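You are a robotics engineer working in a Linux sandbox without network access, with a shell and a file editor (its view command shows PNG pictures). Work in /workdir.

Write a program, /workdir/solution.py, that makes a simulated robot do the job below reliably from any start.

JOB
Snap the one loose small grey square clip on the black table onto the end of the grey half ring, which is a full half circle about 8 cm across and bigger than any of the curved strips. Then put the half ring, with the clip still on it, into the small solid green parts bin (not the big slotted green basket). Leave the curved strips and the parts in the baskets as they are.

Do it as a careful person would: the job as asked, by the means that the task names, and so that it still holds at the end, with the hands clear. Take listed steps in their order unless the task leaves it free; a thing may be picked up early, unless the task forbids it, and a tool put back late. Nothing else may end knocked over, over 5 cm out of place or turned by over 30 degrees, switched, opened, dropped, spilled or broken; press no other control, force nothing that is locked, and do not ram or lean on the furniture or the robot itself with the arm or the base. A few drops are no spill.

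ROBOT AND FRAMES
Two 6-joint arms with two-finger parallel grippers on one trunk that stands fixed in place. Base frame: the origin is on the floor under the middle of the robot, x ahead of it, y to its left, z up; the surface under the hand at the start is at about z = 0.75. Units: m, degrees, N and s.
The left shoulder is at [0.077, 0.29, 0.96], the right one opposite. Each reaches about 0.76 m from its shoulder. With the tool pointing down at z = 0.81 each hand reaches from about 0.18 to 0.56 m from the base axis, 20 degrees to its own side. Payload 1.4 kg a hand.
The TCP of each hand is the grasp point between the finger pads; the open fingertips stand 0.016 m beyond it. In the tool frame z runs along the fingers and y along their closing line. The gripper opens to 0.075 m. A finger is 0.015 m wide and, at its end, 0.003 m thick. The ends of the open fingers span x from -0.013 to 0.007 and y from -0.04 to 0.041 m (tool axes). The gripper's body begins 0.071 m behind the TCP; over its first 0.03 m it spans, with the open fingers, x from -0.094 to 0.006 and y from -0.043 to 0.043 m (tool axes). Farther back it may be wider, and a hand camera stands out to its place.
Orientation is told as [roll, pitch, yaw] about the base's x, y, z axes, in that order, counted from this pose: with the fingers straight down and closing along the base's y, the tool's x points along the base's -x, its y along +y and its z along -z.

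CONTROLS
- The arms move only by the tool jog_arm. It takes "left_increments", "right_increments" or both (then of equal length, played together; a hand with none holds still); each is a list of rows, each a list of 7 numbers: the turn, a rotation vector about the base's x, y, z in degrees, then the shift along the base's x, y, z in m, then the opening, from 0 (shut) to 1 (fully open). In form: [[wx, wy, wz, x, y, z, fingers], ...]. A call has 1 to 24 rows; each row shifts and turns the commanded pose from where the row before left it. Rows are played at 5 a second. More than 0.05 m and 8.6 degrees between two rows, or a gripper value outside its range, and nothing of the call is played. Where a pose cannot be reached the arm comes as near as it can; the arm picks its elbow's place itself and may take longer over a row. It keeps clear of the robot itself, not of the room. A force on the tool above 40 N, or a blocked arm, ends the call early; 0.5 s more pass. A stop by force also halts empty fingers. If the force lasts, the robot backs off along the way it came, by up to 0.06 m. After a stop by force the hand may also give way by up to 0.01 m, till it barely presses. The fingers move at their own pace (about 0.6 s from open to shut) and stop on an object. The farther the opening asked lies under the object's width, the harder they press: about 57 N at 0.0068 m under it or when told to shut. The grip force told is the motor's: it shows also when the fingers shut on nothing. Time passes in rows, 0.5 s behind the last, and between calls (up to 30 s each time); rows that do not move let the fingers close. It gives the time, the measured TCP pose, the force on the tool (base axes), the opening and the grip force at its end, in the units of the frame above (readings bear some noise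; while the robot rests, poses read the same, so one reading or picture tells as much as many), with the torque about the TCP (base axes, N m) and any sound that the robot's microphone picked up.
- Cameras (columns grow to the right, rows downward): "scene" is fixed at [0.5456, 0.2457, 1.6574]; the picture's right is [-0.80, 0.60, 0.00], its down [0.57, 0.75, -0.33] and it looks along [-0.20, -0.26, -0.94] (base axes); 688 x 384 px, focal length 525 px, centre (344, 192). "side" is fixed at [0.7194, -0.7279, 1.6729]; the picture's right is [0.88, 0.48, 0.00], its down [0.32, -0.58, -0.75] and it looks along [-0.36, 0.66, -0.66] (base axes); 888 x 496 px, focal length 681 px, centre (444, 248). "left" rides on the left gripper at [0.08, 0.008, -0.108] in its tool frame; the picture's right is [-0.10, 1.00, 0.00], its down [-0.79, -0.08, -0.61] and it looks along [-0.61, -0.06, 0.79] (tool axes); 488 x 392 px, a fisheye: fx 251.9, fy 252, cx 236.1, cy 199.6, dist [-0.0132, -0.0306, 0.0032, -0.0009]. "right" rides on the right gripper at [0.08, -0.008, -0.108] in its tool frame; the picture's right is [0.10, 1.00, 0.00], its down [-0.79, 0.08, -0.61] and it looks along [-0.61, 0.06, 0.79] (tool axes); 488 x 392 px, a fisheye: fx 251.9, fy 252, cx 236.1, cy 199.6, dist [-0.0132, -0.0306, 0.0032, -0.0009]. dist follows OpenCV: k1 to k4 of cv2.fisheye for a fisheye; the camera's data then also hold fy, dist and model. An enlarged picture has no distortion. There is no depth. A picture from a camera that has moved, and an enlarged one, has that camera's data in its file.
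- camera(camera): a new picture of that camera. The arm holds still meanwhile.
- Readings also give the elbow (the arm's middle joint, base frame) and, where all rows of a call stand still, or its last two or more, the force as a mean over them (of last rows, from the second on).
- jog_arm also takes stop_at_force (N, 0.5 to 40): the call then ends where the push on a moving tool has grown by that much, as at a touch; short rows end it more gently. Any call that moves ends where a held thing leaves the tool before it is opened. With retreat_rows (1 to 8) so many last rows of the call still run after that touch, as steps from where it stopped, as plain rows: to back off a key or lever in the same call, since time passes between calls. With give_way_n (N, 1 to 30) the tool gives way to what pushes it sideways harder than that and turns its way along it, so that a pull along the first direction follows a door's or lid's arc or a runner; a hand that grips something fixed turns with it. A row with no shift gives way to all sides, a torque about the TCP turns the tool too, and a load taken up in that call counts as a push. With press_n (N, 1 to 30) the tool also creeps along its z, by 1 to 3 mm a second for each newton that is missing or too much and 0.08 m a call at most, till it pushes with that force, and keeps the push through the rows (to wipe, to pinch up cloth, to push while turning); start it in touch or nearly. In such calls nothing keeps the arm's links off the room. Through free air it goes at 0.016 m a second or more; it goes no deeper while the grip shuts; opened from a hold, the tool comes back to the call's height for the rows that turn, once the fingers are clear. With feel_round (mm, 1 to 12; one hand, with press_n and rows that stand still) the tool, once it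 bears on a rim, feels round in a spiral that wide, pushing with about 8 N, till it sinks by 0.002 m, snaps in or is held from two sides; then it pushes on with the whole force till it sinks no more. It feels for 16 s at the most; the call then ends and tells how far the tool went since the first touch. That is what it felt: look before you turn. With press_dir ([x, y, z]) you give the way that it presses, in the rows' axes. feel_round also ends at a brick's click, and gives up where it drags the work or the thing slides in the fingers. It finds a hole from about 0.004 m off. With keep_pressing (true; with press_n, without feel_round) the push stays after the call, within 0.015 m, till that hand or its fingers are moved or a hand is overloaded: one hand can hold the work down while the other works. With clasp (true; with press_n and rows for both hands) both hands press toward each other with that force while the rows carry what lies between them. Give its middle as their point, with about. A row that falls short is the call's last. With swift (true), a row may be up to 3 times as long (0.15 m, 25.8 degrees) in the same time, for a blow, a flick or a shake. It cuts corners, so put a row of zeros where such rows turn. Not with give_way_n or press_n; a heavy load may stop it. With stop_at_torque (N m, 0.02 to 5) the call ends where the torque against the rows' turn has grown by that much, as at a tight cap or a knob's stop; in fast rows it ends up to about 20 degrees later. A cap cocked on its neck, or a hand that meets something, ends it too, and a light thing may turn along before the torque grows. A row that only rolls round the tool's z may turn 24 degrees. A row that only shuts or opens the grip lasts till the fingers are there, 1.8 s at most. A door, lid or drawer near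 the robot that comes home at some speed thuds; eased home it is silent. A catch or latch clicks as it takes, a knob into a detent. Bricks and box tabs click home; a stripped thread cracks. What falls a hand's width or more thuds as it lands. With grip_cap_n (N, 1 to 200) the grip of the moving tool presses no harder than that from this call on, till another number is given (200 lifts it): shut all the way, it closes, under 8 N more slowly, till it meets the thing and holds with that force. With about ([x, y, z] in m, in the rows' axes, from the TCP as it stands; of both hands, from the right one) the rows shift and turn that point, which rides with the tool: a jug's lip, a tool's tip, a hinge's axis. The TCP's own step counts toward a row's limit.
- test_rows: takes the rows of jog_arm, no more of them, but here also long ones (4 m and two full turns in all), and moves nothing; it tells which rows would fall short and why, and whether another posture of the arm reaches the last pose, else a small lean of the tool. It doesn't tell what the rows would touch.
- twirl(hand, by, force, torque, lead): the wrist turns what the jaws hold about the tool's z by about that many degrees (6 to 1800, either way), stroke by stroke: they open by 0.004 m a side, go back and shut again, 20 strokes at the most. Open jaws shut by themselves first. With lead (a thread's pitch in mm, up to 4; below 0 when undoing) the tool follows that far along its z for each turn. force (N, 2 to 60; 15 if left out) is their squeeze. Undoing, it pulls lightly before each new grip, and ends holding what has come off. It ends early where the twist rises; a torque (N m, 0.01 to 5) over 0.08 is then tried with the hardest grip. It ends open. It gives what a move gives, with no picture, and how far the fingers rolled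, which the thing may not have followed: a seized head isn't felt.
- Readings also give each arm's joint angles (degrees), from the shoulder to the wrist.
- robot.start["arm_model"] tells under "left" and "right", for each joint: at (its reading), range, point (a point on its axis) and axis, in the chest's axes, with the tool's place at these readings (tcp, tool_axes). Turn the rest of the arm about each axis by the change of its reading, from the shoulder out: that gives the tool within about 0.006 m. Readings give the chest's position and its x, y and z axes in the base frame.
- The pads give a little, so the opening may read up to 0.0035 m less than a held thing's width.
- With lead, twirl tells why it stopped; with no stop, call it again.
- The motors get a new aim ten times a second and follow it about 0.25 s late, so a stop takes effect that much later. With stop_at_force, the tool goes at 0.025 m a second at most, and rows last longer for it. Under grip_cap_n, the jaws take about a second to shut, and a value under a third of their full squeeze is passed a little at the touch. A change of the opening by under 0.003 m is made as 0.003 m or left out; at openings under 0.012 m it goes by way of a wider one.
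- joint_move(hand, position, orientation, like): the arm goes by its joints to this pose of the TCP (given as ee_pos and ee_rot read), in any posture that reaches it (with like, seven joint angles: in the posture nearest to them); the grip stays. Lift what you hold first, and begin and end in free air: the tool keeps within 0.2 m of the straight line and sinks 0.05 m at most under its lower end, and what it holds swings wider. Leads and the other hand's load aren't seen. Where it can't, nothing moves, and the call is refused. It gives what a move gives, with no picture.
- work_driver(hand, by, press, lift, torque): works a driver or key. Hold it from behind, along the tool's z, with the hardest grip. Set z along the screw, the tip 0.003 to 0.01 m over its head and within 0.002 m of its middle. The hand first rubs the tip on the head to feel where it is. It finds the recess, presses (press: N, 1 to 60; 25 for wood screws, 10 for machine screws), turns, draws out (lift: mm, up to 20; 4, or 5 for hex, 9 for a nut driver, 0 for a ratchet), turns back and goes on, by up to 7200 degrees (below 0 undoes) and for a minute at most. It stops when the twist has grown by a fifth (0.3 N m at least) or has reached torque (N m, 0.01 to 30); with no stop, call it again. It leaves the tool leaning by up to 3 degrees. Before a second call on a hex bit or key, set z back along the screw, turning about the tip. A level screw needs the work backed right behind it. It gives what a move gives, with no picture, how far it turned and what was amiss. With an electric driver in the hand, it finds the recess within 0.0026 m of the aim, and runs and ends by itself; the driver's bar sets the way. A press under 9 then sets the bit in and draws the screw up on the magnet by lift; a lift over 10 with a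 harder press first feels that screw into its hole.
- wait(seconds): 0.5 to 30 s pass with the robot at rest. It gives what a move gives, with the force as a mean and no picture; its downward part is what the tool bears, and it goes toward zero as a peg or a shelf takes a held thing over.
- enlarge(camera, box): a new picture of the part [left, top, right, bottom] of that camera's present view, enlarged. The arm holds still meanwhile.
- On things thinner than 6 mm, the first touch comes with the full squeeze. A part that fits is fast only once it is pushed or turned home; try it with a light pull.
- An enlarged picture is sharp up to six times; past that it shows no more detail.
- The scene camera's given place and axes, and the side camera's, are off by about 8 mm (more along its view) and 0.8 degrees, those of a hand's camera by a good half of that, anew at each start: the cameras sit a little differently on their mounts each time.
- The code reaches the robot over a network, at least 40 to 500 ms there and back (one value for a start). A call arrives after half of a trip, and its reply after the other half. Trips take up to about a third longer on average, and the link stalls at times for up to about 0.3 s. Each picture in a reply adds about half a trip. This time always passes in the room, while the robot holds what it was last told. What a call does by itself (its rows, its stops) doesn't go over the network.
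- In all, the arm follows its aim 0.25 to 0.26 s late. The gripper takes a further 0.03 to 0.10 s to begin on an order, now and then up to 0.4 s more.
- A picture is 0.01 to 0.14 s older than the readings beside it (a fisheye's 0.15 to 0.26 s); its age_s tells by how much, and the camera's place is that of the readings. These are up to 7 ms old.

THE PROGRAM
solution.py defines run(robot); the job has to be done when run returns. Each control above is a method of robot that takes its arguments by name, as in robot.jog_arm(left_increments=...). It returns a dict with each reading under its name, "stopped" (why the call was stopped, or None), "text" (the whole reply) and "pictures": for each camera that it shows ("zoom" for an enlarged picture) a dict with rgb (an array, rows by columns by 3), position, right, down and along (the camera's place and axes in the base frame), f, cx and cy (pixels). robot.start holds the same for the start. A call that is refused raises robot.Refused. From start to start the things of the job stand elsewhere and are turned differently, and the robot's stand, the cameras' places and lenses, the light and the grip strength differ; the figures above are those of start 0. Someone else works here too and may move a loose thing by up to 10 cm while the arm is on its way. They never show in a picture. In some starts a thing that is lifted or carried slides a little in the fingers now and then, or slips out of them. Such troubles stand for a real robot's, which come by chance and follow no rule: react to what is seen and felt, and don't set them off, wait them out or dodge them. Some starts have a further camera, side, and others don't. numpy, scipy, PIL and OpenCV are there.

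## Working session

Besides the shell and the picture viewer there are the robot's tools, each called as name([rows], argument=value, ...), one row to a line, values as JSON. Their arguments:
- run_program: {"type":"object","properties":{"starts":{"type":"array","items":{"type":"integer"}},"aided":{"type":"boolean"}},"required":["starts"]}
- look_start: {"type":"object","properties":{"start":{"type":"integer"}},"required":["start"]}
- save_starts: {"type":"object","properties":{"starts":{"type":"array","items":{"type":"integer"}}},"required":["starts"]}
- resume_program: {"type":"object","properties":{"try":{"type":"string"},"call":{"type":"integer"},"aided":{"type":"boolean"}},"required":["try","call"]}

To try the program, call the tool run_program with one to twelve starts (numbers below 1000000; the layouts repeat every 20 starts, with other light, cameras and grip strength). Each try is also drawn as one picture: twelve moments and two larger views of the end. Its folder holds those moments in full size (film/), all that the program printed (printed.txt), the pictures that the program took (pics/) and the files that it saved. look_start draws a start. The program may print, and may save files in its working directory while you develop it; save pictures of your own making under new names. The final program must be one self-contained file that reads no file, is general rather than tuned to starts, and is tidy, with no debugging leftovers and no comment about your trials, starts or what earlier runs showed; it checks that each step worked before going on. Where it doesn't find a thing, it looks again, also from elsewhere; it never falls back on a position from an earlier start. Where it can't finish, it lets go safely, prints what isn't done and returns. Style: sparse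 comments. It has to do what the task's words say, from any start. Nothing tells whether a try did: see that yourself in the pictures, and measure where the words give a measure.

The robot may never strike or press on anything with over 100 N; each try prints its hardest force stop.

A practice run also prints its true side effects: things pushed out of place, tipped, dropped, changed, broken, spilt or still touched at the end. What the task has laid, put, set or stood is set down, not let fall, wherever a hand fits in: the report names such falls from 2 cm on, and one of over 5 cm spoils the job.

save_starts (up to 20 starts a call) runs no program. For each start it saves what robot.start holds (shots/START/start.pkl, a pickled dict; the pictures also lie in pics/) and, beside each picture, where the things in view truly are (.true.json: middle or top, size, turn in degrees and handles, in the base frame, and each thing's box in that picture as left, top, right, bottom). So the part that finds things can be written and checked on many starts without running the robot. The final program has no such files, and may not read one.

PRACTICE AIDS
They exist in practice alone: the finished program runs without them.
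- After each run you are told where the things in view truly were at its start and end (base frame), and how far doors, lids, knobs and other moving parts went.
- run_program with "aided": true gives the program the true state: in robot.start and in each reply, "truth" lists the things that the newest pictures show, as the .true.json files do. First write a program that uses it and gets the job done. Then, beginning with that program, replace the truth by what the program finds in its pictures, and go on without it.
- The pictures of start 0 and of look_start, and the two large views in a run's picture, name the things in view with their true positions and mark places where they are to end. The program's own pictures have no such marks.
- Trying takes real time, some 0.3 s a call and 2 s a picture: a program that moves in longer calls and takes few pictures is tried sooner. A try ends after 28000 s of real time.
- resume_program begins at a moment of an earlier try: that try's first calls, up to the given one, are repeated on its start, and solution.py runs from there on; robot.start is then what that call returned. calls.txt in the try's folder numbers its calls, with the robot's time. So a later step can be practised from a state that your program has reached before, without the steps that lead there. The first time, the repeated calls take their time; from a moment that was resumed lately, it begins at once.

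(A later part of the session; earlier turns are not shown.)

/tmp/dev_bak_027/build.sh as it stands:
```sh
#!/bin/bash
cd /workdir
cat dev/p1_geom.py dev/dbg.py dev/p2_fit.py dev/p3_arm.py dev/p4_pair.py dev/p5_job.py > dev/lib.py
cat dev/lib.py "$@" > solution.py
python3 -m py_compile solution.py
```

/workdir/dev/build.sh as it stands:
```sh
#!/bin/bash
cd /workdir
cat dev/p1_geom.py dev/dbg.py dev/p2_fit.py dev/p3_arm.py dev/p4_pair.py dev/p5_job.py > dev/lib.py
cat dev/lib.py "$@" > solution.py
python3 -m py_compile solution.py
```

```bash
cd /workdir; cat dev/p5_job.py; cat dev/dbg.py
```

```text
# ---------------------------------------------------------------- the things

class Thing:
    """Something to be found; where is its pose on the table, if that is known."""

    def __init__(self, cell):
        self.cell, self.where, self.last, self.seeker, self.posts = cell, None, None, None, None

    def middle(self, T):
        return apply(T, self.shape.P.mean(0))[:2]

    def forget(self, arm, T):
        """It has to be looked for again, first by this arm and near this pose."""
        self.where, self.last, self.seeker = None, T, arm

    def room(self, P):
        """How far points keep from the tall things that were seen beside it."""
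        apart = np.linalg.norm(P[:, None, :2] - self.posts[:, :2], axis=2) - 0.012
        return np.maximum(apart, P[:, 2:] - self.posts[:, 2]).min(initial=1)

    def view(self, arm, guesses, reach):
        return arm.look(np.vstack([apply(T, self.shape.P) for T in guesses]), reach)

    def fit(self, view, guesses, reach, degrees, covered, tries):
        return locate(view, self.shape, guesses, reach, degrees, 0.6 * reach, covered, tries)

    def sight(self, arm, reach, degrees, tries):
        """Look at it again where it is thought to be; tells if it is still about there."""
        before, guesses = self.where, [inv(arm.pose) @ self.where]
        score, T = self.fit(self.view(arm, guesses, reach), guesses, reach, degrees, arm.covers, tries)
        dbg('sight', self.name, score, dbg_gap(self.where, arm.pose @ T))  # dbg
        self.where = arm.pose @ T
        moved = gap(before, self.where)
        if score < self.sure or norm(moved[:3]) > 0.015 + 1.2 * reach:
            self.forget(arm, before)
            raise Trouble(f'the {self.name} is no longer where it was')
        return norm(moved[3:]) < 0.4


class Bin(Thing):
    name, shape, spot, likely, sure, level = 'bin', BIN, staticmethod(spot_bin), 0.45, 0.43, 0
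    up = EZ

    def fit(self, view, guesses, reach, degrees, covered, tries):
        """Its long edges match also when it is shifted along them or turned round, so those are tried as well."""
        def rated(T, reach):
            score, T = locate(view, BIN, [T], reach, degrees, 0.7 * reach, covered, tries)
            return score * bin_filled(view, T, covered), T

        if reach < 0.02:
            return rated(guesses[0], reach)
        found = best([rated(guesses[0] @ frame(turn(EZ, a), EY * y), reach) for y in (0, -0.05, 0.05) for a in (0, 180)])
        return best([found] + [rated(found[1] @ frame(turn(EZ, a)), 0.02) for a in (0, 180)])

    def examine(self, arm, guesses):
        return self.fit(self.view(arm, guesses, 0.035), guesses, 0.035, 8, arm.covers, 100)

    def distance(self, P):
        """How far points are from the bin's block; below 0 inside."""
        return (np.abs(apply(inv(self.where), P)) - [0.054, 0.084, 0.075]).max(-1)


class Part(Thing):
    @property
    def arm(self):
        return next((arm for arm in self.cell.arms.values() if arm.part is self), None)

    @property
    def face(self):
        """1 if the side that is called up is the one toward the hand, else -1."""
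        return int(np.sign((-self.arm.holds if self.arm else self.where)[2, :3] @ self.up))

    def slid(self, T):
        """Poses to which it may have slid between the pads."""
        return [about_tips(turn(EY, a)) @ T for a in range(-30, 31, 3)]

    def inspect(self):
        """See how it sits in the fingers now; tells if it is there."""
        arm = self.arm
        view = self.view(arm, [arm.holds], 0.01)
        guesses = [arm.holds] + shortlist(view, self.shape, self.slid(arm.holds), 0.008, arm.covers)
        score, T = locate(view, self.shape, guesses, 0.003, 3, 0.002, arm.covers, 12)
        dbg('held', self.name, score, dbg_gap(arm.holds, T), 'opening', arm.opening / MM)  # dbg
        if score > 0.42:
            arm.holds = T
        return score > 0.42

    def well_held(self):
        tips = shift(EZ * FINGERTIP)
        miss = gap(inv(self.grasps(self.face)[0]) @ tips, inv(self.arm.holds) @ tips)
        return norm(miss[:2]) < self.leeway[0] and miss[2] > -self.leeway[1] and norm(miss[3:]) < 0.3


class Clip(Part):
    name, shape, spot, likely, sure, level = 'clip', CLIP, staticmethod(spot_clip), 0.35, 0.52, 0.0022
    up, opening, widths, leeway, handy = EZ, 0.03, (0.0105, 0.0165), (0.006, 0.0035), 1

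    def grasps(self, face):
        """Its poses in the tool frame; the handy ones, which suit the joining, come first."""
        return [frame(turn(EZ, a) @ np.diag([1, -face, -face]), [1.5 * MM, 0, FINGERTIP - 2.2 * MM]) for a in (0, 90)]

    def fit(self, view, *arguments):
        """Its two ends have one outline, so the shades have to tell which is the mouth."""
        score, T = super().fit(view, *arguments)
        other = T @ frame(turn(EZ, 180))
        dbg('mouth', contrast(view, T[:3, 3], (CLIP, T), (CLIP, other)))  # dbg
        return score, other if contrast(view, T[:3, 3], (CLIP, T), (CLIP, other)) < -0.08 else T

    def examine(self, arm, guesses):
        view = self.view(arm, guesses, 0.018)
        turned = [guesses[0] @ frame(turn(EZ, a) @ turn(EX, b)) for a in range(0, 180, 15) for b in (0, 180)]
        T = locate(view, CLIP, turned, 0.008, 7, 0.015, arm.covers, 6)[1]
        return self.fit(view, [T, T @ frame(turn(EX, 180))], 0.012, 3, arm.covers, 18)


class Ring(Part):
    name, spot, likely, level = 'ring', staticmethod(spot_ring), 0.5, HALF_WIDTH
    up, opening, widths, leeway, handy = -EY, 0.02, (0.00015, 0.006), (0.01, 0.004), 2

    @property
    def shape(self):
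        return JOINED if self.cell.snapped else RING

    @property
    def sure(self):
        return 0.45 if self.cell.snapped else 0.58

    def grasps(self, face):
        """Its poses in the tool frame; the handy ones, which suit the joining, come first."""
        places = zip(*ring_line(STRAIGHT + RADIUS * np.radians([65, 59, 100, 135, 30])))
        return [mirrored(inv(frame(axes(t, -n, EY), c - EY * (FINGERTIP - HALF_WIDTH))), face) for c, t, n in places]

    def slid(self, T):
        return [S @ about_centre(turn(EY, a)) for S in super().slid(T) for a in range(-24, 25, 4)]

    def fit(self, view, guesses, reach, degrees, covered, tries):
        """The arc also matches when it is turned about its centre or turned over, so those are tried as well."""
        score, T = super().fit(view, guesses, reach, degrees, covered, tries)
        if reach < 0.01:
            return score, T
        others = [shortlist(view, self.shape, [T @ about_centre(turn(EY, a) @ over) for a in range(-90, 91, 3)],
                            0.004, covered)[0] for over in (np.eye(3), turn(turn(EY, 80) @ EZ, 180))]
        return locate(view, self.shape, [T] + others, 0.005, 5, 0.006, covered, 36)

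    def examine(self, arm, guesses):
        view = self.view(arm, guesses, 0.025)
        T = locate(view, self.shape, guesses, 0.015, 10, 0.02, arm.covers, 120)[1]
        score, T = self.fit(view, [T], 0.012, 6, arm.covers, 36)
        dbg('clip on', contrast(view, (T @ SEATED)[:3, 3], (JOINED, T), (RING, T)))  # dbg
        if self.cell.snapped and contrast(view, (T @ SEATED)[:3, 3], (JOINED, T), (RING, T)) < 0.25:
            score = 0
        return score, T


def about_tips(R):
    return shift(EZ * FINGERTIP) @ frame(R) @ shift(-EZ * FINGERTIP)


def about_centre(R):
    return shift([STRAIGHT, 0, -RADIUS]) @ frame(R) @ shift([-STRAIGHT, 0, RADIUS])


# ---------------------------------------------------------------- the job

FLOOR = 6 * MM
AREA = np.array([[0.24, -0.37], [0.62, 0.37]])
SPOTS = np.array([(x, y) for x in (0.42, 0.3, 0.54) for y in (0, -0.17, 0.17, -0.34, 0.34)])


class Job:
    def __init__(self, robot):
        self.cell = cell = Cell(robot)
        self.arms = cell.arms
        self.clip, self.ring, self.bin = Clip(cell), Ring(cell), Bin(cell)
        self.done = False
        DBG['job'] = self  # dbg

    def make_room(self, arm, spot):
        """Move the other arm aside, unless it is far enough from a spot already."""
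        other = self.arms[-arm.side]
        y = np.clip(other.side * spot[1] + 0.26, 0.12, 0.45)
        if other.side * other.pose[1, 3] < y - 0.03 or other.pose[0, 3] > 0.4:
            other.travel(frame(DOWN, [0.29, other.side * y, CLEAR + 0.035]))

    def watch(self, arm, spot):
        """A wide view of the table round a spot, in the base frame."""
        self.make_room(arm, spot)
        if not arm.part:
            arm.grip = 1.0
        arm.travel(arm.leaned(frame(DOWN, [np.clip(spot[0] - 0.02, 0.27, 0.5), spot[1], TABLE + 0.17])))
        arm.calibrate()
        around = [(spot[0] + x, spot[1] + y, TABLE) for x in (-0.13, 0.15) for y in (-0.13, 0.13)]
        view = arm.look(apply(inv(arm.pose), around))
        view.T = arm.pose @ view.T
        return view

    def places(self, thing):
        """Where to look, and with which arm: at the last place, where the scene camera hints, then all over."""
        def nearer(spot):
            return max(self.arms.values(), key=lambda arm: arm.side * (spot[1] + 0.01) - 0.12 * bool(arm.part))

        last = [] if thing.last is None else [thing.middle(thing.last)]
        for spot in last:
            yield np.clip(spot, *AREA), thing.seeker
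        scene = View(self.cell.call('camera', camera='scene')['pictures']['scene'])
        hints = [thing.middle(guesses[0]) for _, guesses in thing.spot(scene, AREA.mean(0), 375)]
        hints = [spot for spot in hints if (np.clip(spot, *AREA) == spot).all()]
        first = (last + hints + [SPOTS[0]])[0]
        for spot in hints[:2] + sorted(SPOTS, key=lambda spot: norm(spot - first)):
            yield spot, nearer(spot)

    def search(self, thing):
        for spot, arm in self.places(thing):
            view = self.watch(arm, spot)
            dbg_save(view.rgb, 'wide')  # dbg
            candidates = [guesses for likeness, guesses in thing.spot(view, spot, 190) if likeness > thing.likely]
            if thing.last is not None and thing.last[2, 3] < TABLE + 0.03 and norm(thing.middle(thing.last) - spot) < 0.1:
                candidates.append([thing.last])
            for guesses in candidates:
                middle = thing.middle(guesses[0])
                if norm(middle - np.clip(middle, *AREA)) > 0.05:
                    continue
                score, T = thing.examine(arm, [inv(arm.pose) @ guess for guess in guesses])
                T = arm.pose @ T
                dbg('search', thing.name, len(candidates), score, dbg_pose(T))  # dbg
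                if score > thing.sure + 0.05 and abs(T[2, 3] - TABLE) < 0.045 and abs(T[2, :3] @ thing.up) > 0.8:
                    eye, level = view.T[:3, 3], TABLE + thing.level
                    T[:3, 3] = eye + (T[:3, 3] - eye) * (level - eye[2]) / (T[2, 3] - eye[2])
                    thing.where, thing.posts = T, spot_posts(view, thing.middle(T))
                    dbg('posts', len(thing.posts), thing.room(T[None, :3, 3]))  # dbg
                    return arm
        raise Lost(f'the {thing.name} cannot be found')

    def choose_grasp(self, part, wanted):
        """The arm, the grasp and whether it is a handy one by the wanted arm; any other serves to move the part."""
        grasps = part.grasps(part.face)
        options = [(wanted, grasp, True, least) for least in (7, 0) for grasp in grasps[:part.handy]]
        options += [(arm, about_tips(turn(EY, lean) @ turn(EZ, spin)) @ grasp, False, 6) for lean in (0, 15, -15, 30, -30)
                    for arm in (wanted, self.arms[-wanted.side]) for grasp in grasps for spin in (0, 180)]
        for arm, grasp, handy, least in options:
            hand = part.where @ inv(grasp)
            P = apply(hand, hand_points(part.opening))
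            if min(self.bin.distance(P).min(), part.room(P)) > 0.005 and arm.margin(hand, 0, 0.04) > least:
                return arm, grasp, handy
        raise Lost(f'the {part.name} lies out of reach')

    def pick(self, part, arm, grasp):
        if arm.part:
            return self.lay_down(arm.part, arm)
        self.make_room(arm, part.middle(part.where))
        arm.grip = part.opening / WIDEST
        arm.travel(shift(EZ * 0.04) @ part.where @ inv(grasp))
        arm.calibrate()
        if not part.sight(arm, 0.025, 8, 80):
            return None
        for height in (0.02, 0.012, 0.012, 0.012):
            arm.settle(shift(EZ * height) @ part.where @ inv(grasp))
            if not part.sight(arm, 0.005, 3, 18):
                return None
            miss = arm.miss(part.where @ inv(grasp))
            if height < 0.015 and norm(miss[:2]) < 1.5 * MM:
                break
        arm.touch_down(-miss[2], 0.008)
        for _ in range(3):
            part.sight(arm, 0.005, 3, 18)
            miss = arm.miss(part.where @ inv(grasp))
            if norm(miss[:2]) < 3.5 * MM:
                break
            arm.jog([*miss[:2], 0.015], pace=0.008)
            arm.touch_down(0.008, 0.008)
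        dbg('at', dbg_gap(grasp, inv(arm.pose) @ part.where))  # dbg
        part.forget(arm, part.where)
        arm.set_grip(0)
        if not part.widths[0] < arm.opening < part.widths[1]:
            raise Trouble(f'the fingers missed the {part.name}')
        arm.part, arm.holds = part, grasp
        arm.jog(EZ * 0.03, pace=0.01)
        part.inspect()

    def lay_down(self, part, wanted):
        """Put a part on a free spot, turned so that the wanted arm gets a handy grasp on it."""
        arm, grasp = part.arm, part.grasps(part.face)[0]
        taken = [thing.middle(thing.where) for thing in (self.clip, self.ring, self.bin) if thing.where is not None]
        spots = [(0.33, 0), (0.31, 0.08 * wanted.side), (0.31, -0.08 * wanted.side)]
        spot = max(spots, key=lambda spot: min([0.1] + [norm(p - spot) for p in taken]))
        self.make_room(arm, spot)
        part.inspect()
        poses = [frame(turn(EZ, yaw) @ DOWN, [*spot, TABLE + FINGERTIP]) @ grasp for yaw in range(0, 360, 15)]
        where = max(poses, key=lambda T: min(arm.margin(T @ inv(arm.holds)), wanted.margin(T @ inv(grasp))))
        arm.travel(shift(EZ * 0.03) @ where @ inv(arm.holds))
        part.inspect()
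        arm.settle(shift(EZ * 0.022) @ where @ inv(arm.holds), 2 * MM, 2)
        arm.touch_down(0.012, 0.025)
        arm.let_go(part.opening)
        part.seeker = wanted
        arm.rise()

    def take_both(self):
        """One step toward having each part in its hand; tells if they are."""
        parts = self.ring, self.clip
        for part in parts[::-1]:
            if not part.arm and part.where is None:
                self.search(part)
        side = self.ring.face * self.clip.face
        wanted = {self.ring: self.arms[side], self.clip: self.arms[-side]}
        for part in parts:
            if part.arm and not (part.arm is wanted[part] and part.well_held()):
                return self.lay_down(part, wanted[part])
        plans = [(part, *self.choose_grasp(part, wanted[part])) for part in parts if not part.arm]
        if not plans:
            return True
        return self.pick(*min(plans, key=lambda plan: plan[3])[:3])

    def meeting_place(self, ring_arm, clip_arm):
        """The clip's pose for the joining: where both cameras see its mouth, low but clear of the bin."""
        lean = turn(EZ, 0 if self.clip.face > 0 else -25) @ turn(EX, 55)
        for height in (0.08, 0.1, 0.12, 0.14):
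            hand = mirrored(frame(lean @ DOWN, [0.34, -0.04, TABLE + height]), ring_arm.side)
            place = hand @ self.clip.grasps(self.clip.face)[0]
            P = np.vstack([arm.extent(place @ inv(arm.holds)) for arm in (ring_arm, clip_arm)])
            if self.bin.distance(P).min() > 0.025:
                break
        dbg('meeting', height)  # dbg
        return place

    def join(self):
        ring_arm, clip_arm = self.ring.arm, self.clip.arm
        side, pair = ring_arm.side, Pair(ring_arm, clip_arm)
        place = self.meeting_place(ring_arm, clip_arm)
        self.make_room(clip_arm, place[:2, 3] - (0, 0.12 * side))
        clip_arm.travel(place @ inv(clip_arm.holds))
        ring_arm.swing(shift([0, 0.04 * side, 0.02]) @ pair.hand_for(shift([0.04, 0, 0])))
        dbg_state(self, pair)  # dbg
        try:
            pair.line_up()
            dbg_state(self, pair)  # dbg
            pair.enter()
            dbg_state(self, pair)  # dbg
            pair.snap()
        except Trouble:
            if not self.cell.snapped:
                pair.part()
                raise
        if not ring_arm.part:
            ring_arm.back_off()
            clip_arm.jog(-EZ * 0.025, pace=0.005)
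        clip_arm.let_go(self.clip.opening)
        clip_arm.back_off()

    def placing(self, arm):
        """The hand's pose in the bin's frame that sets the ring on its floor, well clear of the walls."""
        B, level = self.bin.where, DOWN @ self.ring.grasps(self.ring.face)[0][:3, :3] @ arm.holds[:3, :3].T
        heading = turn(EZ, np.degrees(np.arctan2(B[1, 0], B[0, 0])))
        upright = frame(heading, [*B[:2, 3], TABLE])
        hand, options = hand_points(0.012), []
        points = np.vstack([apply(arm.holds, JOINED.P[::4]), hand])
        for yaw, lean in itertools.product(range(0, 360, 10), range(0, 46, 5)):
            R = heading.T @ arm.outward(B[:3, 3], lean) @ turn(EZ, yaw) @ level
            P = points @ R.T
            z = FLOOR - P[:, 2].min()
            inside = P[P[:, 2] + z < 0.08, :2]
            room = ([0.047, 0.073] - np.ptp(inside, axis=0) / 2).min()
            xy = (0, -0.004) - (inside.min(0) + inside.max(0)) / 2
            T = frame(R, [*xy, z])
            tight = 0.02 - min(self.bin.room(apply(upright @ T, hand)), 0.02)
            options.append((min(room, 0.012) + 0.1 * room - lean * 0.25 * MM - 0.4 * tight, room, T))
        for _, room, T in top(options, len(options)):
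            if room > 0.002 and arm.margin(upright @ T, 0, 0.1) > 7:
                dbg('placing', room / MM, dbg_pose(upright @ T @ frame(DOWN)))  # dbg
                return T
        return None

    def deliver(self, wanted):
        ring, bin_, arm = self.ring, self.bin, self.ring.arm
        ring.inspect()
        planned, inside = arm.holds, self.placing(arm)
        if inside is None:
            if arm is wanted and ring.well_held():
                raise Lost('the bin stands out of reach')
            return self.lay_down(ring, wanted)
        self.make_room(arm, bin_.where[:2, 3])
        arm.travel(shift(EZ * 0.1) @ bin_.where @ inside)
        ring.inspect()
        if not bin_.sight(arm, 0.03, 8, 100) or norm(gap(planned, arm.holds)[3:]) > 0.1:
            return None
        for height in (0.088, 0.088, 0.088, 0.04, 0.04):
            miss = arm.miss(bin_.where @ inside)
            if norm(miss[:2]) > 2.5 * MM or norm(miss[3:]) > 0.05 or -miss[2] > height + 0.01:
                arm.settle(shift(EZ * height) @ bin_.where @ inside, 2 * MM)
                bin_.sight(arm, 0.008, 3, 30)
                dbg('over', gap(bin_.where @ inside, arm.pose)[3:] * 57.3, apply(inv(bin_.where), arm.pose[:3, 3]) / MM - inside[:3, 3] / MM)  # dbg
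        ring.inspect()
        lowest = apply(inside @ arm.holds, JOINED.P)[:, 2].min()
        arm.settle(bin_.where @ shift(EZ * max(FLOOR - lowest, 0)) @ inside, 2 * MM, 2)
        arm.let_go(0.012)
        arm.jog(EZ * 0.1, pace=0.012)
        dbg('out', apply(inv(bin_.where), arm.pose[:3, 3]) / MM - inside[:3, 3] / MM)  # dbg

    def recover(self, anew):
        """Get the hands up and empty ones open; to begin anew, also put everything down."""
        for arm in self.arms.values():
            if not arm.part and arm.opening < 0.011:
                arm.set_grip(0.012)
            arm.rise()
        if anew:
            self.put_down()
            for thing in (self.clip, self.ring, self.bin):
                thing.where = None

    def advance(self):
        ring, bin_ = self.ring, self.bin
        if self.cell.snapped and not ring.arm and ring.where is None:
            arm = self.search(ring)
            if bin_.where is not None:
                bin_.forget(arm, bin_.where)
        if bin_.where is None:
            self.search(bin_)
        wanted = self.arms[1 if bin_.where[1, 3] > 0 else -1]
        if not self.cell.snapped:
            if self.take_both():
                self.join()
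        elif ring.arm:
            self.deliver(wanted)
        elif bin_.distance(apply(ring.where, RING.P.mean(0))) < 0:
            dbg('in bin', dbg_pose(inv(bin_.where) @ ring.where), apply(inv(bin_.where) @ ring.where, RING.P.mean(0)) / MM)  # dbg
            self.done = True
        else:
            self.pick(ring, *self.choose_grasp(ring, wanted)[:2])

    def put_down(self):
        for arm in self.arms.values():
            if arm.part:
                with contextlib.suppress(Trouble):
                    self.lay_down(arm.part, arm)

    def finish(self):
        self.put_down()
        for arm in self.arms.values():
            with contextlib.suppress(Trouble):
                arm.travel(frame(DOWN, [0.3, 0.25 * arm.side, TABLE + 0.2]))


def run(robot):
    job = Job(robot)
    for arm in job.arms.values():
        arm.calibrate()
    work(job)  # dbg


def work(job):  # dbg
    patience, upset = 18, None
    for _ in range(60):
        try:
            if upset:
                job.recover(isinstance(upset, Lost))
            upset = None
            job.advance()
            dbg_state(job)  # dbg
        except Trouble as trouble:
            dbg('TROUBLE', trouble)  # dbg
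            patience, upset = patience - (6 if isinstance(trouble, Lost) else 1), trouble
            print(f'{"Trying again" if patience > 0 else "Giving up"}: {trouble}.')
        if job.done or patience <= 0:
            break
    job.finish()
    if job.done:
        print('Done: the half ring lies in the bin with the clip on its end.')
    elif job.cell.snapped:
        print('Not done: the clip is snapped on, but the half ring was not seen to lie in the bin with it.')
    else:
        print('Not done: the clip is not on the half ring, and the ring is not in the bin.')
import pickle, time, os, sys
from PIL import Image
np.set_printoptions(precision=2, suppress=True, linewidth=200)
DBG = {'n': 0, 'calls': 0, 'clock': 0, 'save': True}
def dbg(*a):
    print('[%d %.0f]' % (DBG['calls'], DBG['clock']), *[round(float(x), 3) if isinstance(x, (float, np.floating)) else x for x in a], file=open('log.txt', 'a') if DBG['save'] else sys.stdout)
def dbg_call(name, arguments, reply):
    DBG['calls'] += 1; DBG['clock'] = reply.get('clock', DBG['clock'])
    if reply.get('stopped'): dbg('STOPPED', name, reply['stopped'])
    known = ('left_', 'right_', 'chest', 'clock', 'left joints', 'right joints')
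    if name not in ('enlarge', 'camera'):
        for line in reply['text'].split('\n'):
            if line and not line.startswith(known) and not line.startswith('picture'): dbg('TEXT', line[:300])
def dbg_draw(view, items, scale=2):
    im = cv2.resize(view.rgb, None, fx=scale, fy=scale, interpolation=cv2.INTER_CUBIC)
    for (shape, T, which), col in zip(items, [(255, 0, 0), (0, 255, 0), (0, 100, 255)]):
        for u, v in view.outline(shape, T, which)[2]:
            cv2.circle(im, (int((u*scale-.5)*16), int((v*scale-.5)*16)), 14, col, -1, cv2.LINE_AA, 4)
    return im
def dbg_save(im, tag):
    DBG['n'] += 1; DBG['last'] = im
    if DBG['save']: Image.fromarray(im).save('f%03d_c%03d_%s.jpg' % (DBG['n'], DBG['calls'], tag), quality=88)
def dbg_fit(view, shape, best, covered, scores):
    tag = 'clip' if shape is CLIP else 'ring' if shape in (RING, JOINED) else 'other'
    im = dbg_draw(view, [(shape, best[1], view.seen(shape, best[1], covered))])
    cv2.putText(im, str([float(s) for s in scores]), (5, 50), 0, 0.8, (255, 255, 0), 2)
    dbg_save(im, tag)
def dbg_pose(T):
    return '%s mm %s deg' % (T[:3, 3]/MM, np.degrees(rotvec(T[:3, :3])))
def dbg_gap(A, B):
    d = gap(A, B); return '%s mm %s deg' % (d[:3]/MM, np.degrees(d[3:]))


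def dbg_pair(pair, views, scores, A, X, B):
    s = pair.sightings(views, A, X, B)
    ims = [dbg_draw(views[k], [x[1:] for x in s[2*k:2*k+2]]) for k in (0, 1)]
    uv = views[1].pixels(apply(inv(views[1].T) @ B @ inv(X), np.zeros(3))) * 2
    u, v = np.clip(uv.astype(int), 160, 976 - 160)
    raw = cv2.resize(views[1].rgb, None, fx=2, fy=2, interpolation=cv2.INTER_CUBIC)
    side = np.vstack([cv2.resize(i[v-160:v+160, u-160:u+160], (488, 488)) for i in (ims[1], raw)])
    dbg_save(np.hstack([ims[0], side]), 'pair')
    slid = [norm(gap(a.holds, T)[3:]) for a, T in ((pair.clip_arm, A), (pair.ring_arm, B))]
    dbg('pair', scores, 'X', dbg_pose(X), 'SLID %s' % np.degrees(slid) if max(slid) > 0.04 else '')
def dbg_state(job, pair=None):
    if not DBG['save']: return
    d = dict(arms={k: dict(mount=a.mount, sureness=a.sureness, holds=a.holds, grip=a.grip, part=a.part and a.part.name) for k, a in job.arms.items()},
             things={n: {k: (v.side if k == 'seeker' and v else v) for k, v in vars(getattr(job, n)).items() if k != 'cell'} for n in ('clip', 'ring', 'bin')},
             job={k: v for k, v in vars(job).items() if isinstance(v, (bool, int, float, np.ndarray))}, fix=pair.fix if pair else None, snapped=job.cell.snapped)
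    pickle.dump(d, open('state%d.pkl' % DBG['calls'], 'wb'))
    if not os.path.exists('lenses.pkl'): pickle.dump(job.cell.lenses, open('lenses.pkl', 'wb'))
def dbg_load(robot, path):
    DBG['calls'] = int(path.split('state')[1][:-4])
    s = pickle.load(open('/workdir/runs/' + path, 'rb'))
    robot.start['pictures'] = pickle.load(open('/workdir/runs/' + os.path.dirname(path) + '/lenses.pkl', 'rb'))
    job = Job(robot); vars(job).update(s['job']); job.cell.snapped = s.get('snapped', s.get('snaps', 0) > 0)
    for n, v in s['things'].items(): v.pop('clipped', 0); vars(getattr(job, n)).update(v); getattr(job, n).seeker = job.arms.get(v.get('seeker'))
    for k, v in s['arms'].items():
        vars(job.arms[k]).update(v); job.arms[k].part = v['part'] and getattr(job, v['part'])
    pair = None
    if s['fix'] is not None:
        pair = Pair(job.ring.arm, job.clip.arm); pair.fix = s['fix']
    return job, pair
def dbg_dump(pair, views):
    if DBG['save']: pickle.dump(dict(views=[(dict(rgb=v.rgb, f=v.f, cx=v.centre[0], cy=v.centre[1]), v.T) for v in views], A=pair.clip_arm.holds, B=pair.ring_arm.holds, X=pair.tip,
        oa=pair.clip_arm.opening, ob=pair.ring_arm.opening, read=pair.read()), open('views%03d.pkl' % DBG['calls'], 'wb'))
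class FakeArm:
    snaps = 0
    def __init__(s, holds, opening): s.holds, s.opening, s.cell = holds, opening, s
    def covers(s, P, eye): return behind_fingers(P, eye, s.opening)
def dbg_replay(path):
    d = pickle.load(open(path, 'rb'))
    pair = Pair(FakeArm(d['B'], d['ob']), FakeArm(d['A'], d['oa']))
    pair.read = lambda: d['read']; pair.fix = d['A'] @ d['X'] @ inv(d['B']) @ inv(d['read'])
    pair.views = lambda *a: [View(*v) for v in d['views']]
    return pair
def dbg_cloud(arm):
    H = hand_points(arm.opening); n = 9
    L = H[:54].reshape(6, 9, 3)
    P = [a + (b - a) * t for a, b in zip(L, L[1:]) for t in np.linspace(0, 1, 4)]
    P += [L[-1] - EZ * z for z in (0.015, 0.03, 0.05)]
    P += [np.array([(x, y, z) for x in (0.03, 0.06, 0.1) for y in (-0.022, 0, 0.022) for z in (-0.09, -0.11, -0.13)])]
    if arm.part: P.append(apply(arm.holds, arm.part.shape.P[::12]))
    return np.vstack(P)
def dbg_clearance(cell, rows):
    from scipy.spatial import cKDTree
    T = {a: a.pose for a in cell.arms.values()}; C = {a: dbg_cloud(a) for a in T}; out = []; low = []; near = []
    binw = getattr(DBG.get('job'), 'bin', None)
    for k in range(max(map(len, rows.values()))):
        for a, m in rows.items(): T[a] = frame(rot(m[k][3:]) @ T[a][:3, :3], T[a][:3, 3] + m[k][:3])
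        a, b = [apply(T[x], C[x]) for x in T]
        out.append(cKDTree(a).query(b)[0].min())
        P = np.vstack([apply(T[x], C[x]) for x in rows]); low.append(P[:, 2].min() - TABLE)
        near.append(binw.distance(P).min() if binw is not None and binw.where is not None else 1)
    move = max(np.abs(np.sum(m, 0)[:3]).max() for m in rows.values())
    if move > 0.045 or DBG.get('all'):
        if min(out) < 0.04 or min(near) < 0.02 or DBG.get('all'):
            dbg('CLEAR', [a.name for a in rows], len(out), 'hands %.0f@%d (%.0f..%.0f)' % (min(out) / MM, np.argmin(out), out[0] / MM, out[-1] / MM), 'table %.0f bin %.0f' % (min(low) / MM, min(near) / MM), [a.pose[:3, 3] for a in rows], [T[a][:3, 3] for a in rows])
```

```bash
cd /workdir; dev/build.sh; cat dev/sum.sh; cat dev/ed.py; cat dev/mont.py
```

```text
#!/bin/bash
# brief digest of the logs of a run
for d in /workdir/runs/$1_start*; do echo "== $(basename $d) looks $(grep -c pair $d/log.txt) attempts $(grep -c attempt $d/log.txt) press $(grep press $d/log.txt | awk '{printf "%s ", $4}')"; grep -E "TROUBLE|STOPPED|TEXT|confirm" $d/log.txt | grep -v "heard: snap" | cut -c1-${2:-170}; done
def sub(path, *pairs):
    path = '/workdir/dev/' + path
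    s=open(path).read()
    for a,b in pairs:
        assert s.count(a) == 1, (s.count(a), a)
        s=s.replace(a,b)
    open(path,'w').write(s)
def cut(path, a, b, new):
    path = '/workdir/dev/' + path
    s=open(path).read()
    i=s.index(a); j=s.index(b, i) if b else len(s)
    open(path,'w').write(s[:i]+new+s[j:])
import sys
from PIL import Image, ImageDraw
def mont(files, out, cols=3, size=None):
    ims=[Image.open(f).convert('RGB') if isinstance(f,str) else Image.fromarray(f) for f in files]
    if size: ims=[i.resize((int(i.width*size/max(i.size)),int(i.height*size/max(i.size))),Image.LANCZOS) for i in ims]
    W=max(i.width for i in ims);H=max(i.height for i in ims)
    rows=(len(ims)+cols-1)//cols
    M=Image.new('RGB',(W*min(cols,len(ims)),H*rows))
    for j,i in enumerate(ims):
        M.paste(i,((j%cols)*W,(j//cols)*H))
        if isinstance(files[j],str): ImageDraw.Draw(M).text(((j%cols)*W+3,(j//cols)*H+3),files[j].split('/')[-1],fill=(255,255,0))
    M.save(out)
if __name__=='__main__':
    mont(sys.argv[3:],sys.argv[1],int(sys.argv[2]))
```

run_program(starts=[21,28,29,30,32,33,34,35,36,37])

```text
start 21: the program ran to its end; ended at 219 s after 164 calls; force stops 0; side effects: none; picture: runs/040_start21/film.png
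truly, at the start (base frame, m): half ring middle [0.402, 0.025, 0.754], turned -103.0 degrees; green spare bin middle [0.489, 0.311, 0.787], turned 112.0 degrees; grey clip middle [0.377, -0.12, 0.752], turned -90.0 degrees; counter key middle [0.429, -0.24, 0.808], slid to -0.0 (shut 0.0, open 0.006); tally counter middle [0.425, -0.24, 0.773], turned -90.0 degrees; reset knob middle [0.427, -0.269, 0.78], turned to -0.0 degrees (shut 0.0, open 360.0)
truly, at the end (base frame, m): half ring middle [0.506, 0.322, 0.759], turned -27.0 degrees; green spare bin middle [0.489, 0.311, 0.787], turned 112.0 degrees; counter key middle [0.429, -0.24, 0.808], slid to -0.0 (shut 0.0, open 0.006); reset knob middle [0.427, -0.269, 0.78], turned to -0.0 degrees (shut 0.0, open 360.0); tally counter middle [0.425, -0.24, 0.773], turned -90.0 degrees; grey clip middle [0.533, 0.295, 0.762], turned -37.0 degrees; parts scale tare button middle [0.414, -0.473, 0.769], slid to -0.0 (shut 0.0, open 0.002); parts scale middle [0.5, -0.418, 0.759], turned -90.0 degrees; small screwdriver middle [0.666, -0.185, 0.757], turned -140.0 degrees
truly, parts that move: counter key slides from 0 (shut) to 6 (open) mm: -0 at the start, -0 to -0 on the way, -0 at the end; reset knob turns from 0 (shut) to 360 (open) degrees: -0 at the start, -0 to -0 on the way, -0 at the end; parts scale tare button slides from 0 (shut) to 2 (open) mm: -0 at the start, -0 to -0 on the way, -0 at the end
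Done: the half ring lies in the bin with the clip on its end.

start 28: the program ran to its end; ended at 208 s after 173 calls; force stops 0; side effects: none; picture: runs/040_start28/film.png
truly, at the start (base frame, m): half ring middle [0.402, -0.025, 0.754], turned -103.0 degrees; green spare bin middle [0.502, 0.174, 0.787], turned 162.0 degrees; grey clip middle [0.377, -0.17, 0.752], turned -90.0 degrees; counter key middle [0.429, -0.29, 0.808], slid to -0.0 (shut 0.0, open 0.006); tally counter middle [0.425, -0.29, 0.773], turned -90.0 degrees; reset knob middle [0.427, -0.319, 0.78], turned to -0.0 degrees (shut 0.0, open 360.0)
truly, at the end (base frame, m): half ring middle [0.488, 0.169, 0.759], turned 95.0 degrees; green spare bin middle [0.502, 0.174, 0.787], turned 162.0 degrees; counter key middle [0.429, -0.29, 0.808], slid to -0.0 (shut 0.0, open 0.006); tally counter middle [0.425, -0.29, 0.773], turned -90.0 degrees; reset knob middle [0.427, -0.319, 0.78], turned to -0.0 degrees (shut 0.0, open 360.0); grey clip middle [0.495, 0.206, 0.762], turned 87.0 degrees; parts scale tare button middle [0.414, -0.523, 0.769], slid to -0.0 (shut 0.0, open 0.002); parts scale middle [0.5, -0.468, 0.759], turned -90.0 degrees; small screwdriver middle [0.666, -0.235, 0.757], turned -140.0 degrees
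truly, parts that move: counter key slides from 0 (shut) to 6 (open) mm: -0 at the start, -0 to -0 on the way, -0 at the end; reset knob turns from 0 (shut) to 360 (open) degrees: -0 at the start, -0 to -0 on the way, -0 at the end; parts scale tare button slides from 0 (shut) to 2 (open) mm: -0 at the start, -0 to -0 on the way, -0 at the end
Done: the half ring lies in the bin with the clip on its end.

start 29: the program ran to its end; ended at 207 s after 145 calls; force stops 0; side effects: none; picture: runs/040_start29/film.png
truly, at the start (base frame, m): half ring middle [0.402, -0.025, 0.754], turned -103.0 degrees; green spare bin middle [0.505, 0.25, 0.787], turned -34.0 degrees; grey clip middle [0.377, -0.17, 0.752], turned -90.0 degrees; counter key middle [0.429, -0.29, 0.808], slid to -0.0 (shut 0.0, open 0.006); tally counter middle [0.425, -0.29, 0.773], turned -90.0 degrees; reset knob middle [0.427, -0.319, 0.78], turned to -0.0 degrees (shut 0.0, open 360.0)
truly, at the end (base frame, m): half ring middle [0.489, 0.24, 0.759], turned 85.0 degrees; green spare bin middle [0.505, 0.25, 0.787], turned -34.0 degrees; counter key middle [0.429, -0.29, 0.808], slid to -0.0 (shut 0.0, open 0.006); tally counter middle [0.425, -0.29, 0.773], turned -90.0 degrees; reset knob middle [0.427, -0.319, 0.78], turned to -0.0 degrees (shut 0.0, open 360.0); grey clip middle [0.503, 0.275, 0.762], turned 79.0 degrees; parts scale tare button middle [0.414, -0.523, 0.769], slid to -0.0 (shut 0.0, open 0.002); parts scale middle [0.5, -0.468, 0.759], turned -90.0 degrees; small screwdriver middle [0.666, -0.235, 0.757], turned -140.0 degrees
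truly, parts that move: counter key slides from 0 (shut) to 6 (open) mm: -0 at the start, -0 to -0 on the way, -0 at the end; reset knob turns from 0 (shut) to 360 (open) degrees: -0 at the start, -0 to -0 on the way, -0 at the end; parts scale tare button slides from 0 (shut) to 2 (open) mm: -0 at the start, -0 to -0 on the way, -0 at the end
Done: the half ring lies in the bin with the clip on its end.

start 30: the program ran to its end; ended at 217 s after 149 calls; force stops 0; side effects: none; picture: runs/040_start30/film.png
truly, at the start (base frame, m): half ring middle [0.402, -0.025, 0.754], turned -103.0 degrees; green spare bin middle [0.492, 0.285, 0.787], turned 97.0 degrees; grey clip middle [0.377, -0.17, 0.752], turned -90.0 degrees; counter key middle [0.429, -0.29, 0.808], slid to -0.0 (shut 0.0, open 0.006); tally counter middle [0.425, -0.29, 0.773], turned -90.0 degrees; reset knob middle [0.427, -0.319, 0.78], turned to -0.0 degrees (shut 0.0, open 360.0)
truly, at the end (base frame, m): half ring middle [0.488, 0.297, 0.759], turned 42.0 degrees; green spare bin middle [0.492, 0.285, 0.787], turned 97.0 degrees; counter key middle [0.429, -0.29, 0.808], slid to -0.0 (shut 0.0, open 0.006); tally counter middle [0.425, -0.29, 0.773], turned -90.0 degrees; reset knob middle [0.427, -0.319, 0.78], turned to -0.0 degrees (shut 0.0, open 360.0); grey clip middle [0.522, 0.313, 0.762], turned 39.0 degrees; parts scale tare button middle [0.414, -0.523, 0.769], slid to -0.0 (shut 0.0, open 0.002); parts scale middle [0.5, -0.468, 0.759], turned -90.0 degrees; small screwdriver middle [0.666, -0.235, 0.757], turned -140.0 degrees
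truly, parts that move: counter key slides from 0 (shut) to 6 (open) mm: -0 at the start, -0 to -0 on the way, -0 at the end; reset knob turns from 0 (shut) to 360 (open) degrees: -0 at the start, -0 to -0 on the way, -0 at the end; parts scale tare button slides from 0 (shut) to 2 (open) mm: -0 at the start, -0 to -0 on the way, -0 at the end
Done: the half ring lies in the bin with the clip on its end.

start 32: the program ran to its end; ended at 192 s after 173 calls; force stops 0; side effects: none; picture: runs/040_start32/film.png
truly, at the start (base frame, m): half ring middle [0.402, 0.025, 0.754], turned -103.0 degrees; green spare bin middle [0.554, 0.233, 0.787], turned -114.0 degrees; grey clip middle [0.377, -0.12, 0.752], turned -90.0 degrees; counter key middle [0.429, -0.24, 0.808], slid to -0.0 (shut 0.0, open 0.006); tally counter middle [0.425, -0.24, 0.773], turned -90.0 degrees; reset knob middle [0.427, -0.269, 0.78], turned to -0.0 degrees (shut 0.0, open 360.0)
truly, at the end (base frame, m): half ring middle [0.542, 0.236, 0.759], turned 60.0 degrees; green spare bin middle [0.553, 0.236, 0.787], turned -113.0 degrees; counter key middle [0.429, -0.24, 0.808], slid to -0.0 (shut 0.0, open 0.006); reset knob middle [0.427, -0.269, 0.78], turned to -0.0 degrees (shut 0.0, open 360.0); tally counter middle [0.425, -0.24, 0.773], turned -90.0 degrees; parts scale tare button middle [0.414, -0.473, 0.769], slid to -0.0 (shut 0.0, open 0.002); parts scale middle [0.5, -0.418, 0.759], turned -90.0 degrees; grey clip middle [0.57, 0.262, 0.762], turned 56.0 degrees; small screwdriver middle [0.666, -0.185, 0.757], turned -140.0 degrees
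truly, parts that move: counter key slides from 0 (shut) to 6 (open) mm: -0 at the start, -0 to -0 on the way, -0 at the end; reset knob turns from 0 (shut) to 360 (open) degrees: -0 at the start, -0 to -0 on the way, -0 at the end; parts scale tare button slides from 0 (shut) to 2 (open) mm: -0 at the start, -0 to -0 on the way, -0 at the end
Done: the half ring lies in the bin with the clip on its end.

start 33: the program ran to its end; ended at 189 s after 146 calls; force stops 0; side effects: none; picture: runs/040_start33/film.png
truly, at the start (base frame, m): half ring middle [0.402, -0.025, 0.754], turned -103.0 degrees; green spare bin middle [0.488, 0.239, 0.787], turned -4.0 degrees; parts scale tare button middle [0.414, -0.523, 0.769], slid to -0.0 (shut 0.0, open 0.002); counter key middle [0.429, -0.29, 0.808], slid to -0.0 (shut 0.0, open 0.006); tally counter middle [0.425, -0.29, 0.773], turned -90.0 degrees; parts scale middle [0.5, -0.468, 0.759], turned -90.0 degrees; grey clip middle [0.377, -0.17, 0.752], turned -90.0 degrees
truly, at the end (base frame, m): half ring middle [0.478, 0.222, 0.759], turned 110.0 degrees; green spare bin middle [0.488, 0.239, 0.787], turned -4.0 degrees; counter key middle [0.429, -0.29, 0.808], slid to -0.0 (shut 0.0, open 0.006); tally counter middle [0.425, -0.29, 0.773], turned -90.0 degrees; reset knob middle [0.427, -0.319, 0.78], turned to -0.0 degrees (shut 0.0, open 360.0); grey clip middle [0.475, 0.26, 0.762], turned 102.0 degrees; parts scale tare button middle [0.414, -0.523, 0.769], slid to -0.0 (shut 0.0, open 0.002); parts scale middle [0.5, -0.468, 0.759], turned -90.0 degrees; small screwdriver middle [0.666, -0.235, 0.757], turned -140.0 degrees
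truly, parts that move: parts scale tare button slides from 0 (shut) to 2 (open) mm: -0 at the start, -0 to -0 on the way, -0 at the end; counter key slides from 0 (shut) to 6 (open) mm: -0 at the start, -0 to -0 on the way, -0 at the end; reset knob turns from 0 (shut) to 360 (open) degrees: -0 at the start, -0 to -0 on the way, -0 at the end
Done: the half ring lies in the bin with the clip on its end.

start 34: the program ran to its end; ended at 258 s after 204 calls; force stops 0; side effects: none; picture: runs/040_start34/film.png
truly, at the start (base frame, m): half ring middle [0.452, -0.025, 0.754], turned -103.0 degrees; green spare bin middle [0.522, 0.203, 0.787], turned -129.0 degrees; grey clip middle [0.427, -0.17, 0.752], turned -90.0 degrees; counter key middle [0.479, -0.29, 0.808], slid to -0.0 (shut 0.0, open 0.006); tally counter middle [0.475, -0.29, 0.773], turned -90.0 degrees; reset knob middle [0.477, -0.319, 0.78], turned to -0.0 degrees (shut 0.0, open 360.0)
truly, at the end (base frame, m): half ring middle [0.431, 0.152, 0.759], turned 50.0 degrees; green spare bin middle [0.44, 0.147, 0.787], turned -128.0 degrees; counter key middle [0.479, -0.29, 0.808], slid to -0.0 (shut 0.0, open 0.006); tally counter middle [0.475, -0.29, 0.773], turned -90.0 degrees; reset knob middle [0.477, -0.319, 0.78], turned to -0.0 degrees (shut 0.0, open 360.0); grey clip middle [0.463, 0.173, 0.762], turned 43.0 degrees; parts scale tare button middle [0.464, -0.523, 0.769], slid to -0.0 (shut 0.0, open 0.002); parts scale middle [0.55, -0.468, 0.759], turned -90.0 degrees
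truly, parts that move: counter key slides from 0 (shut) to 6 (open) mm: -0 at the start, -0 to -0 on the way, -0 at the end; reset knob turns from 0 (shut) to 360 (open) degrees: -0 at the start, -0 to -0 on the way, -0 at the end; parts scale tare button slides from 0 (shut) to 2 (open) mm: -0 at the start, -0 to -0 on the way, -0 at the end
Trying again: the bin is no longer where it was.
Done: the half ring lies in the bin with the clip on its end.

start 35: the program ran to its end; ended at 158 s after 142 calls; force stops 0; side effects: none; picture: runs/040_start35/film.png
truly, at the start (base frame, m): half ring middle [0.402, 0.025, 0.754], turned -103.0 degrees; green spare bin middle [0.521, 0.279, 0.787], turned 26.0 degrees; grey clip middle [0.377, -0.12, 0.752], turned -90.0 degrees; counter key middle [0.429, -0.24, 0.808], slid to -0.0 (shut 0.0, open 0.006); tally counter middle [0.425, -0.24, 0.773], turned -90.0 degrees; reset knob middle [0.427, -0.269, 0.78], turned to -0.0 degrees (shut 0.0, open 360.0)
truly, at the end (base frame, m): half ring middle [0.515, 0.285, 0.759], turned 28.0 degrees; green spare bin middle [0.522, 0.282, 0.787], turned 27.0 degrees; counter key middle [0.429, -0.24, 0.808], slid to -0.0 (shut 0.0, open 0.006); reset knob middle [0.427, -0.269, 0.78], turned to -0.0 degrees (shut 0.0, open 360.0); tally counter middle [0.425, -0.24, 0.773], turned -90.0 degrees; parts scale tare button middle [0.414, -0.473, 0.769], slid to -0.0 (shut 0.0, open 0.002); grey clip middle [0.552, 0.293, 0.762], turned 23.0 degrees; parts scale middle [0.5, -0.418, 0.759], turned -90.0 degrees; small screwdriver middle [0.666, -0.185, 0.757], turned -140.0 degrees
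truly, parts that move: counter key slides from 0 (shut) to 6 (open) mm: -0 at the start, -0 to -0 on the way, -0 at the end; reset knob turns from 0 (shut) to 360 (open) degrees: -0 at the start, -0 to -0 on the way, -0 at the end; parts scale tare button slides from 0 (shut) to 2 (open) mm: -0 at the start, -0 to -0 on the way, -0 at the end
Done: the half ring lies in the bin with the clip on its end.

start 36: the program ran to its end; ended at 230 s after 216 calls; force stops 0; side effects: none; picture: runs/040_start36/film.png
truly, at the start (base frame, m): half ring middle [0.402, -0.025, 0.754], turned -103.0 degrees; green spare bin middle [0.55, 0.247, 0.787], turned 106.0 degrees; parts scale tare button middle [0.414, -0.523, 0.769], slid to -0.0 (shut 0.0, open 0.002); counter key middle [0.429, -0.29, 0.808], slid to -0.0 (shut 0.0, open 0.006); reset knob middle [0.427, -0.319, 0.78], turned to -0.0 degrees (shut 0.0, open 360.0); tally counter middle [0.425, -0.29, 0.773], turned -90.0 degrees; parts scale middle [0.5, -0.468, 0.759], turned -90.0 degrees; grey clip middle [0.377, -0.17, 0.752], turned -90.0 degrees
truly, at the end (base frame, m): half ring middle [0.539, 0.258, 0.759], turned 48.0 degrees; green spare bin middle [0.55, 0.247, 0.787], turned 106.0 degrees; counter key middle [0.429, -0.29, 0.808], slid to -0.0 (shut 0.0, open 0.006); tally counter middle [0.425, -0.29, 0.773], turned -90.0 degrees; reset knob middle [0.427, -0.319, 0.78], turned to -0.0 degrees (shut 0.0, open 360.0); grey clip middle [0.571, 0.278, 0.762], turned 45.0 degrees; parts scale tare button middle [0.414, -0.523, 0.769], slid to -0.0 (shut 0.0, open 0.002); parts scale middle [0.5, -0.468, 0.759], turned -90.0 degrees; small screwdriver middle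 [0.666, -0.235, 0.757], turned -140.0 degrees
truly, parts that move: parts scale tare button slides from 0 (shut) to 2 (open) mm: -0 at the start, -0 to -0 on the way, -0 at the end; counter key slides from 0 (shut) to 6 (open) mm: -0 at the start, -0 to -0 on the way, -0 at the end; reset knob turns from 0 (shut) to 360 (open) degrees: -0 at the start, -0 to -0 on the way, -0 at the end
Trying again: the bin is no longer where it was.
Trying again: the left arm was stopped: stopped in row 5 (left hand): the arm was blocked; the commanded pose is now the measured one.
Done: the half ring lies in the bin with the clip on its end.

start 37: the program ran to its end; ended at 228 s after 165 calls; force stops 0; side effects: none; picture: runs/040_start37/film.png
truly, at the start (base frame, m): half ring middle [0.402, -0.075, 0.754], turned -103.0 degrees; green spare bin middle [0.536, 0.187, 0.787], turned 30.0 degrees; grey clip middle [0.377, -0.22, 0.752], turned -90.0 degrees; counter key middle [0.429, -0.34, 0.808], slid to -0.0 (shut 0.0, open 0.006); tally counter middle [0.425, -0.34, 0.773], turned -90.0 degrees; reset knob middle [0.427, -0.369, 0.78], turned to -0.0 degrees (shut 0.0, open 360.0)
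truly, at the end (base frame, m): half ring middle [0.531, 0.191, 0.759], turned 36.0 degrees; green spare bin middle [0.536, 0.19, 0.787], turned 31.0 degrees; counter key middle [0.429, -0.34, 0.808], slid to -0.0 (shut 0.0, open 0.006); tally counter middle [0.425, -0.34, 0.773], turned -90.0 degrees; reset knob middle [0.427, -0.369, 0.78], turned to -0.0 degrees (shut 0.0, open 360.0); grey clip middle [0.567, 0.204, 0.762], turned 26.0 degrees; parts scale middle [0.5, -0.518, 0.759], turned -90.0 degrees; parts scale tare button middle [0.414, -0.573, 0.769], slid to -0.0 (shut 0.0, open 0.002); small screwdriver middle [0.666, -0.285, 0.757], turned -140.0 degrees
truly, parts that move: counter key slides from 0 (shut) to 6 (open) mm: -0 at the start, -0 to -0 on the way, -0 at the end; reset knob turns from 0 (shut) to 360 (open) degrees: -0 at the start, -0 to -0 on the way, -0 at the end; parts scale tare button slides from 0 (shut) to 2 (open) mm: -0 at the start, -0 to -0 on the way, -0 at the end
Done: the half ring lies in the bin with the clip on its end.
```

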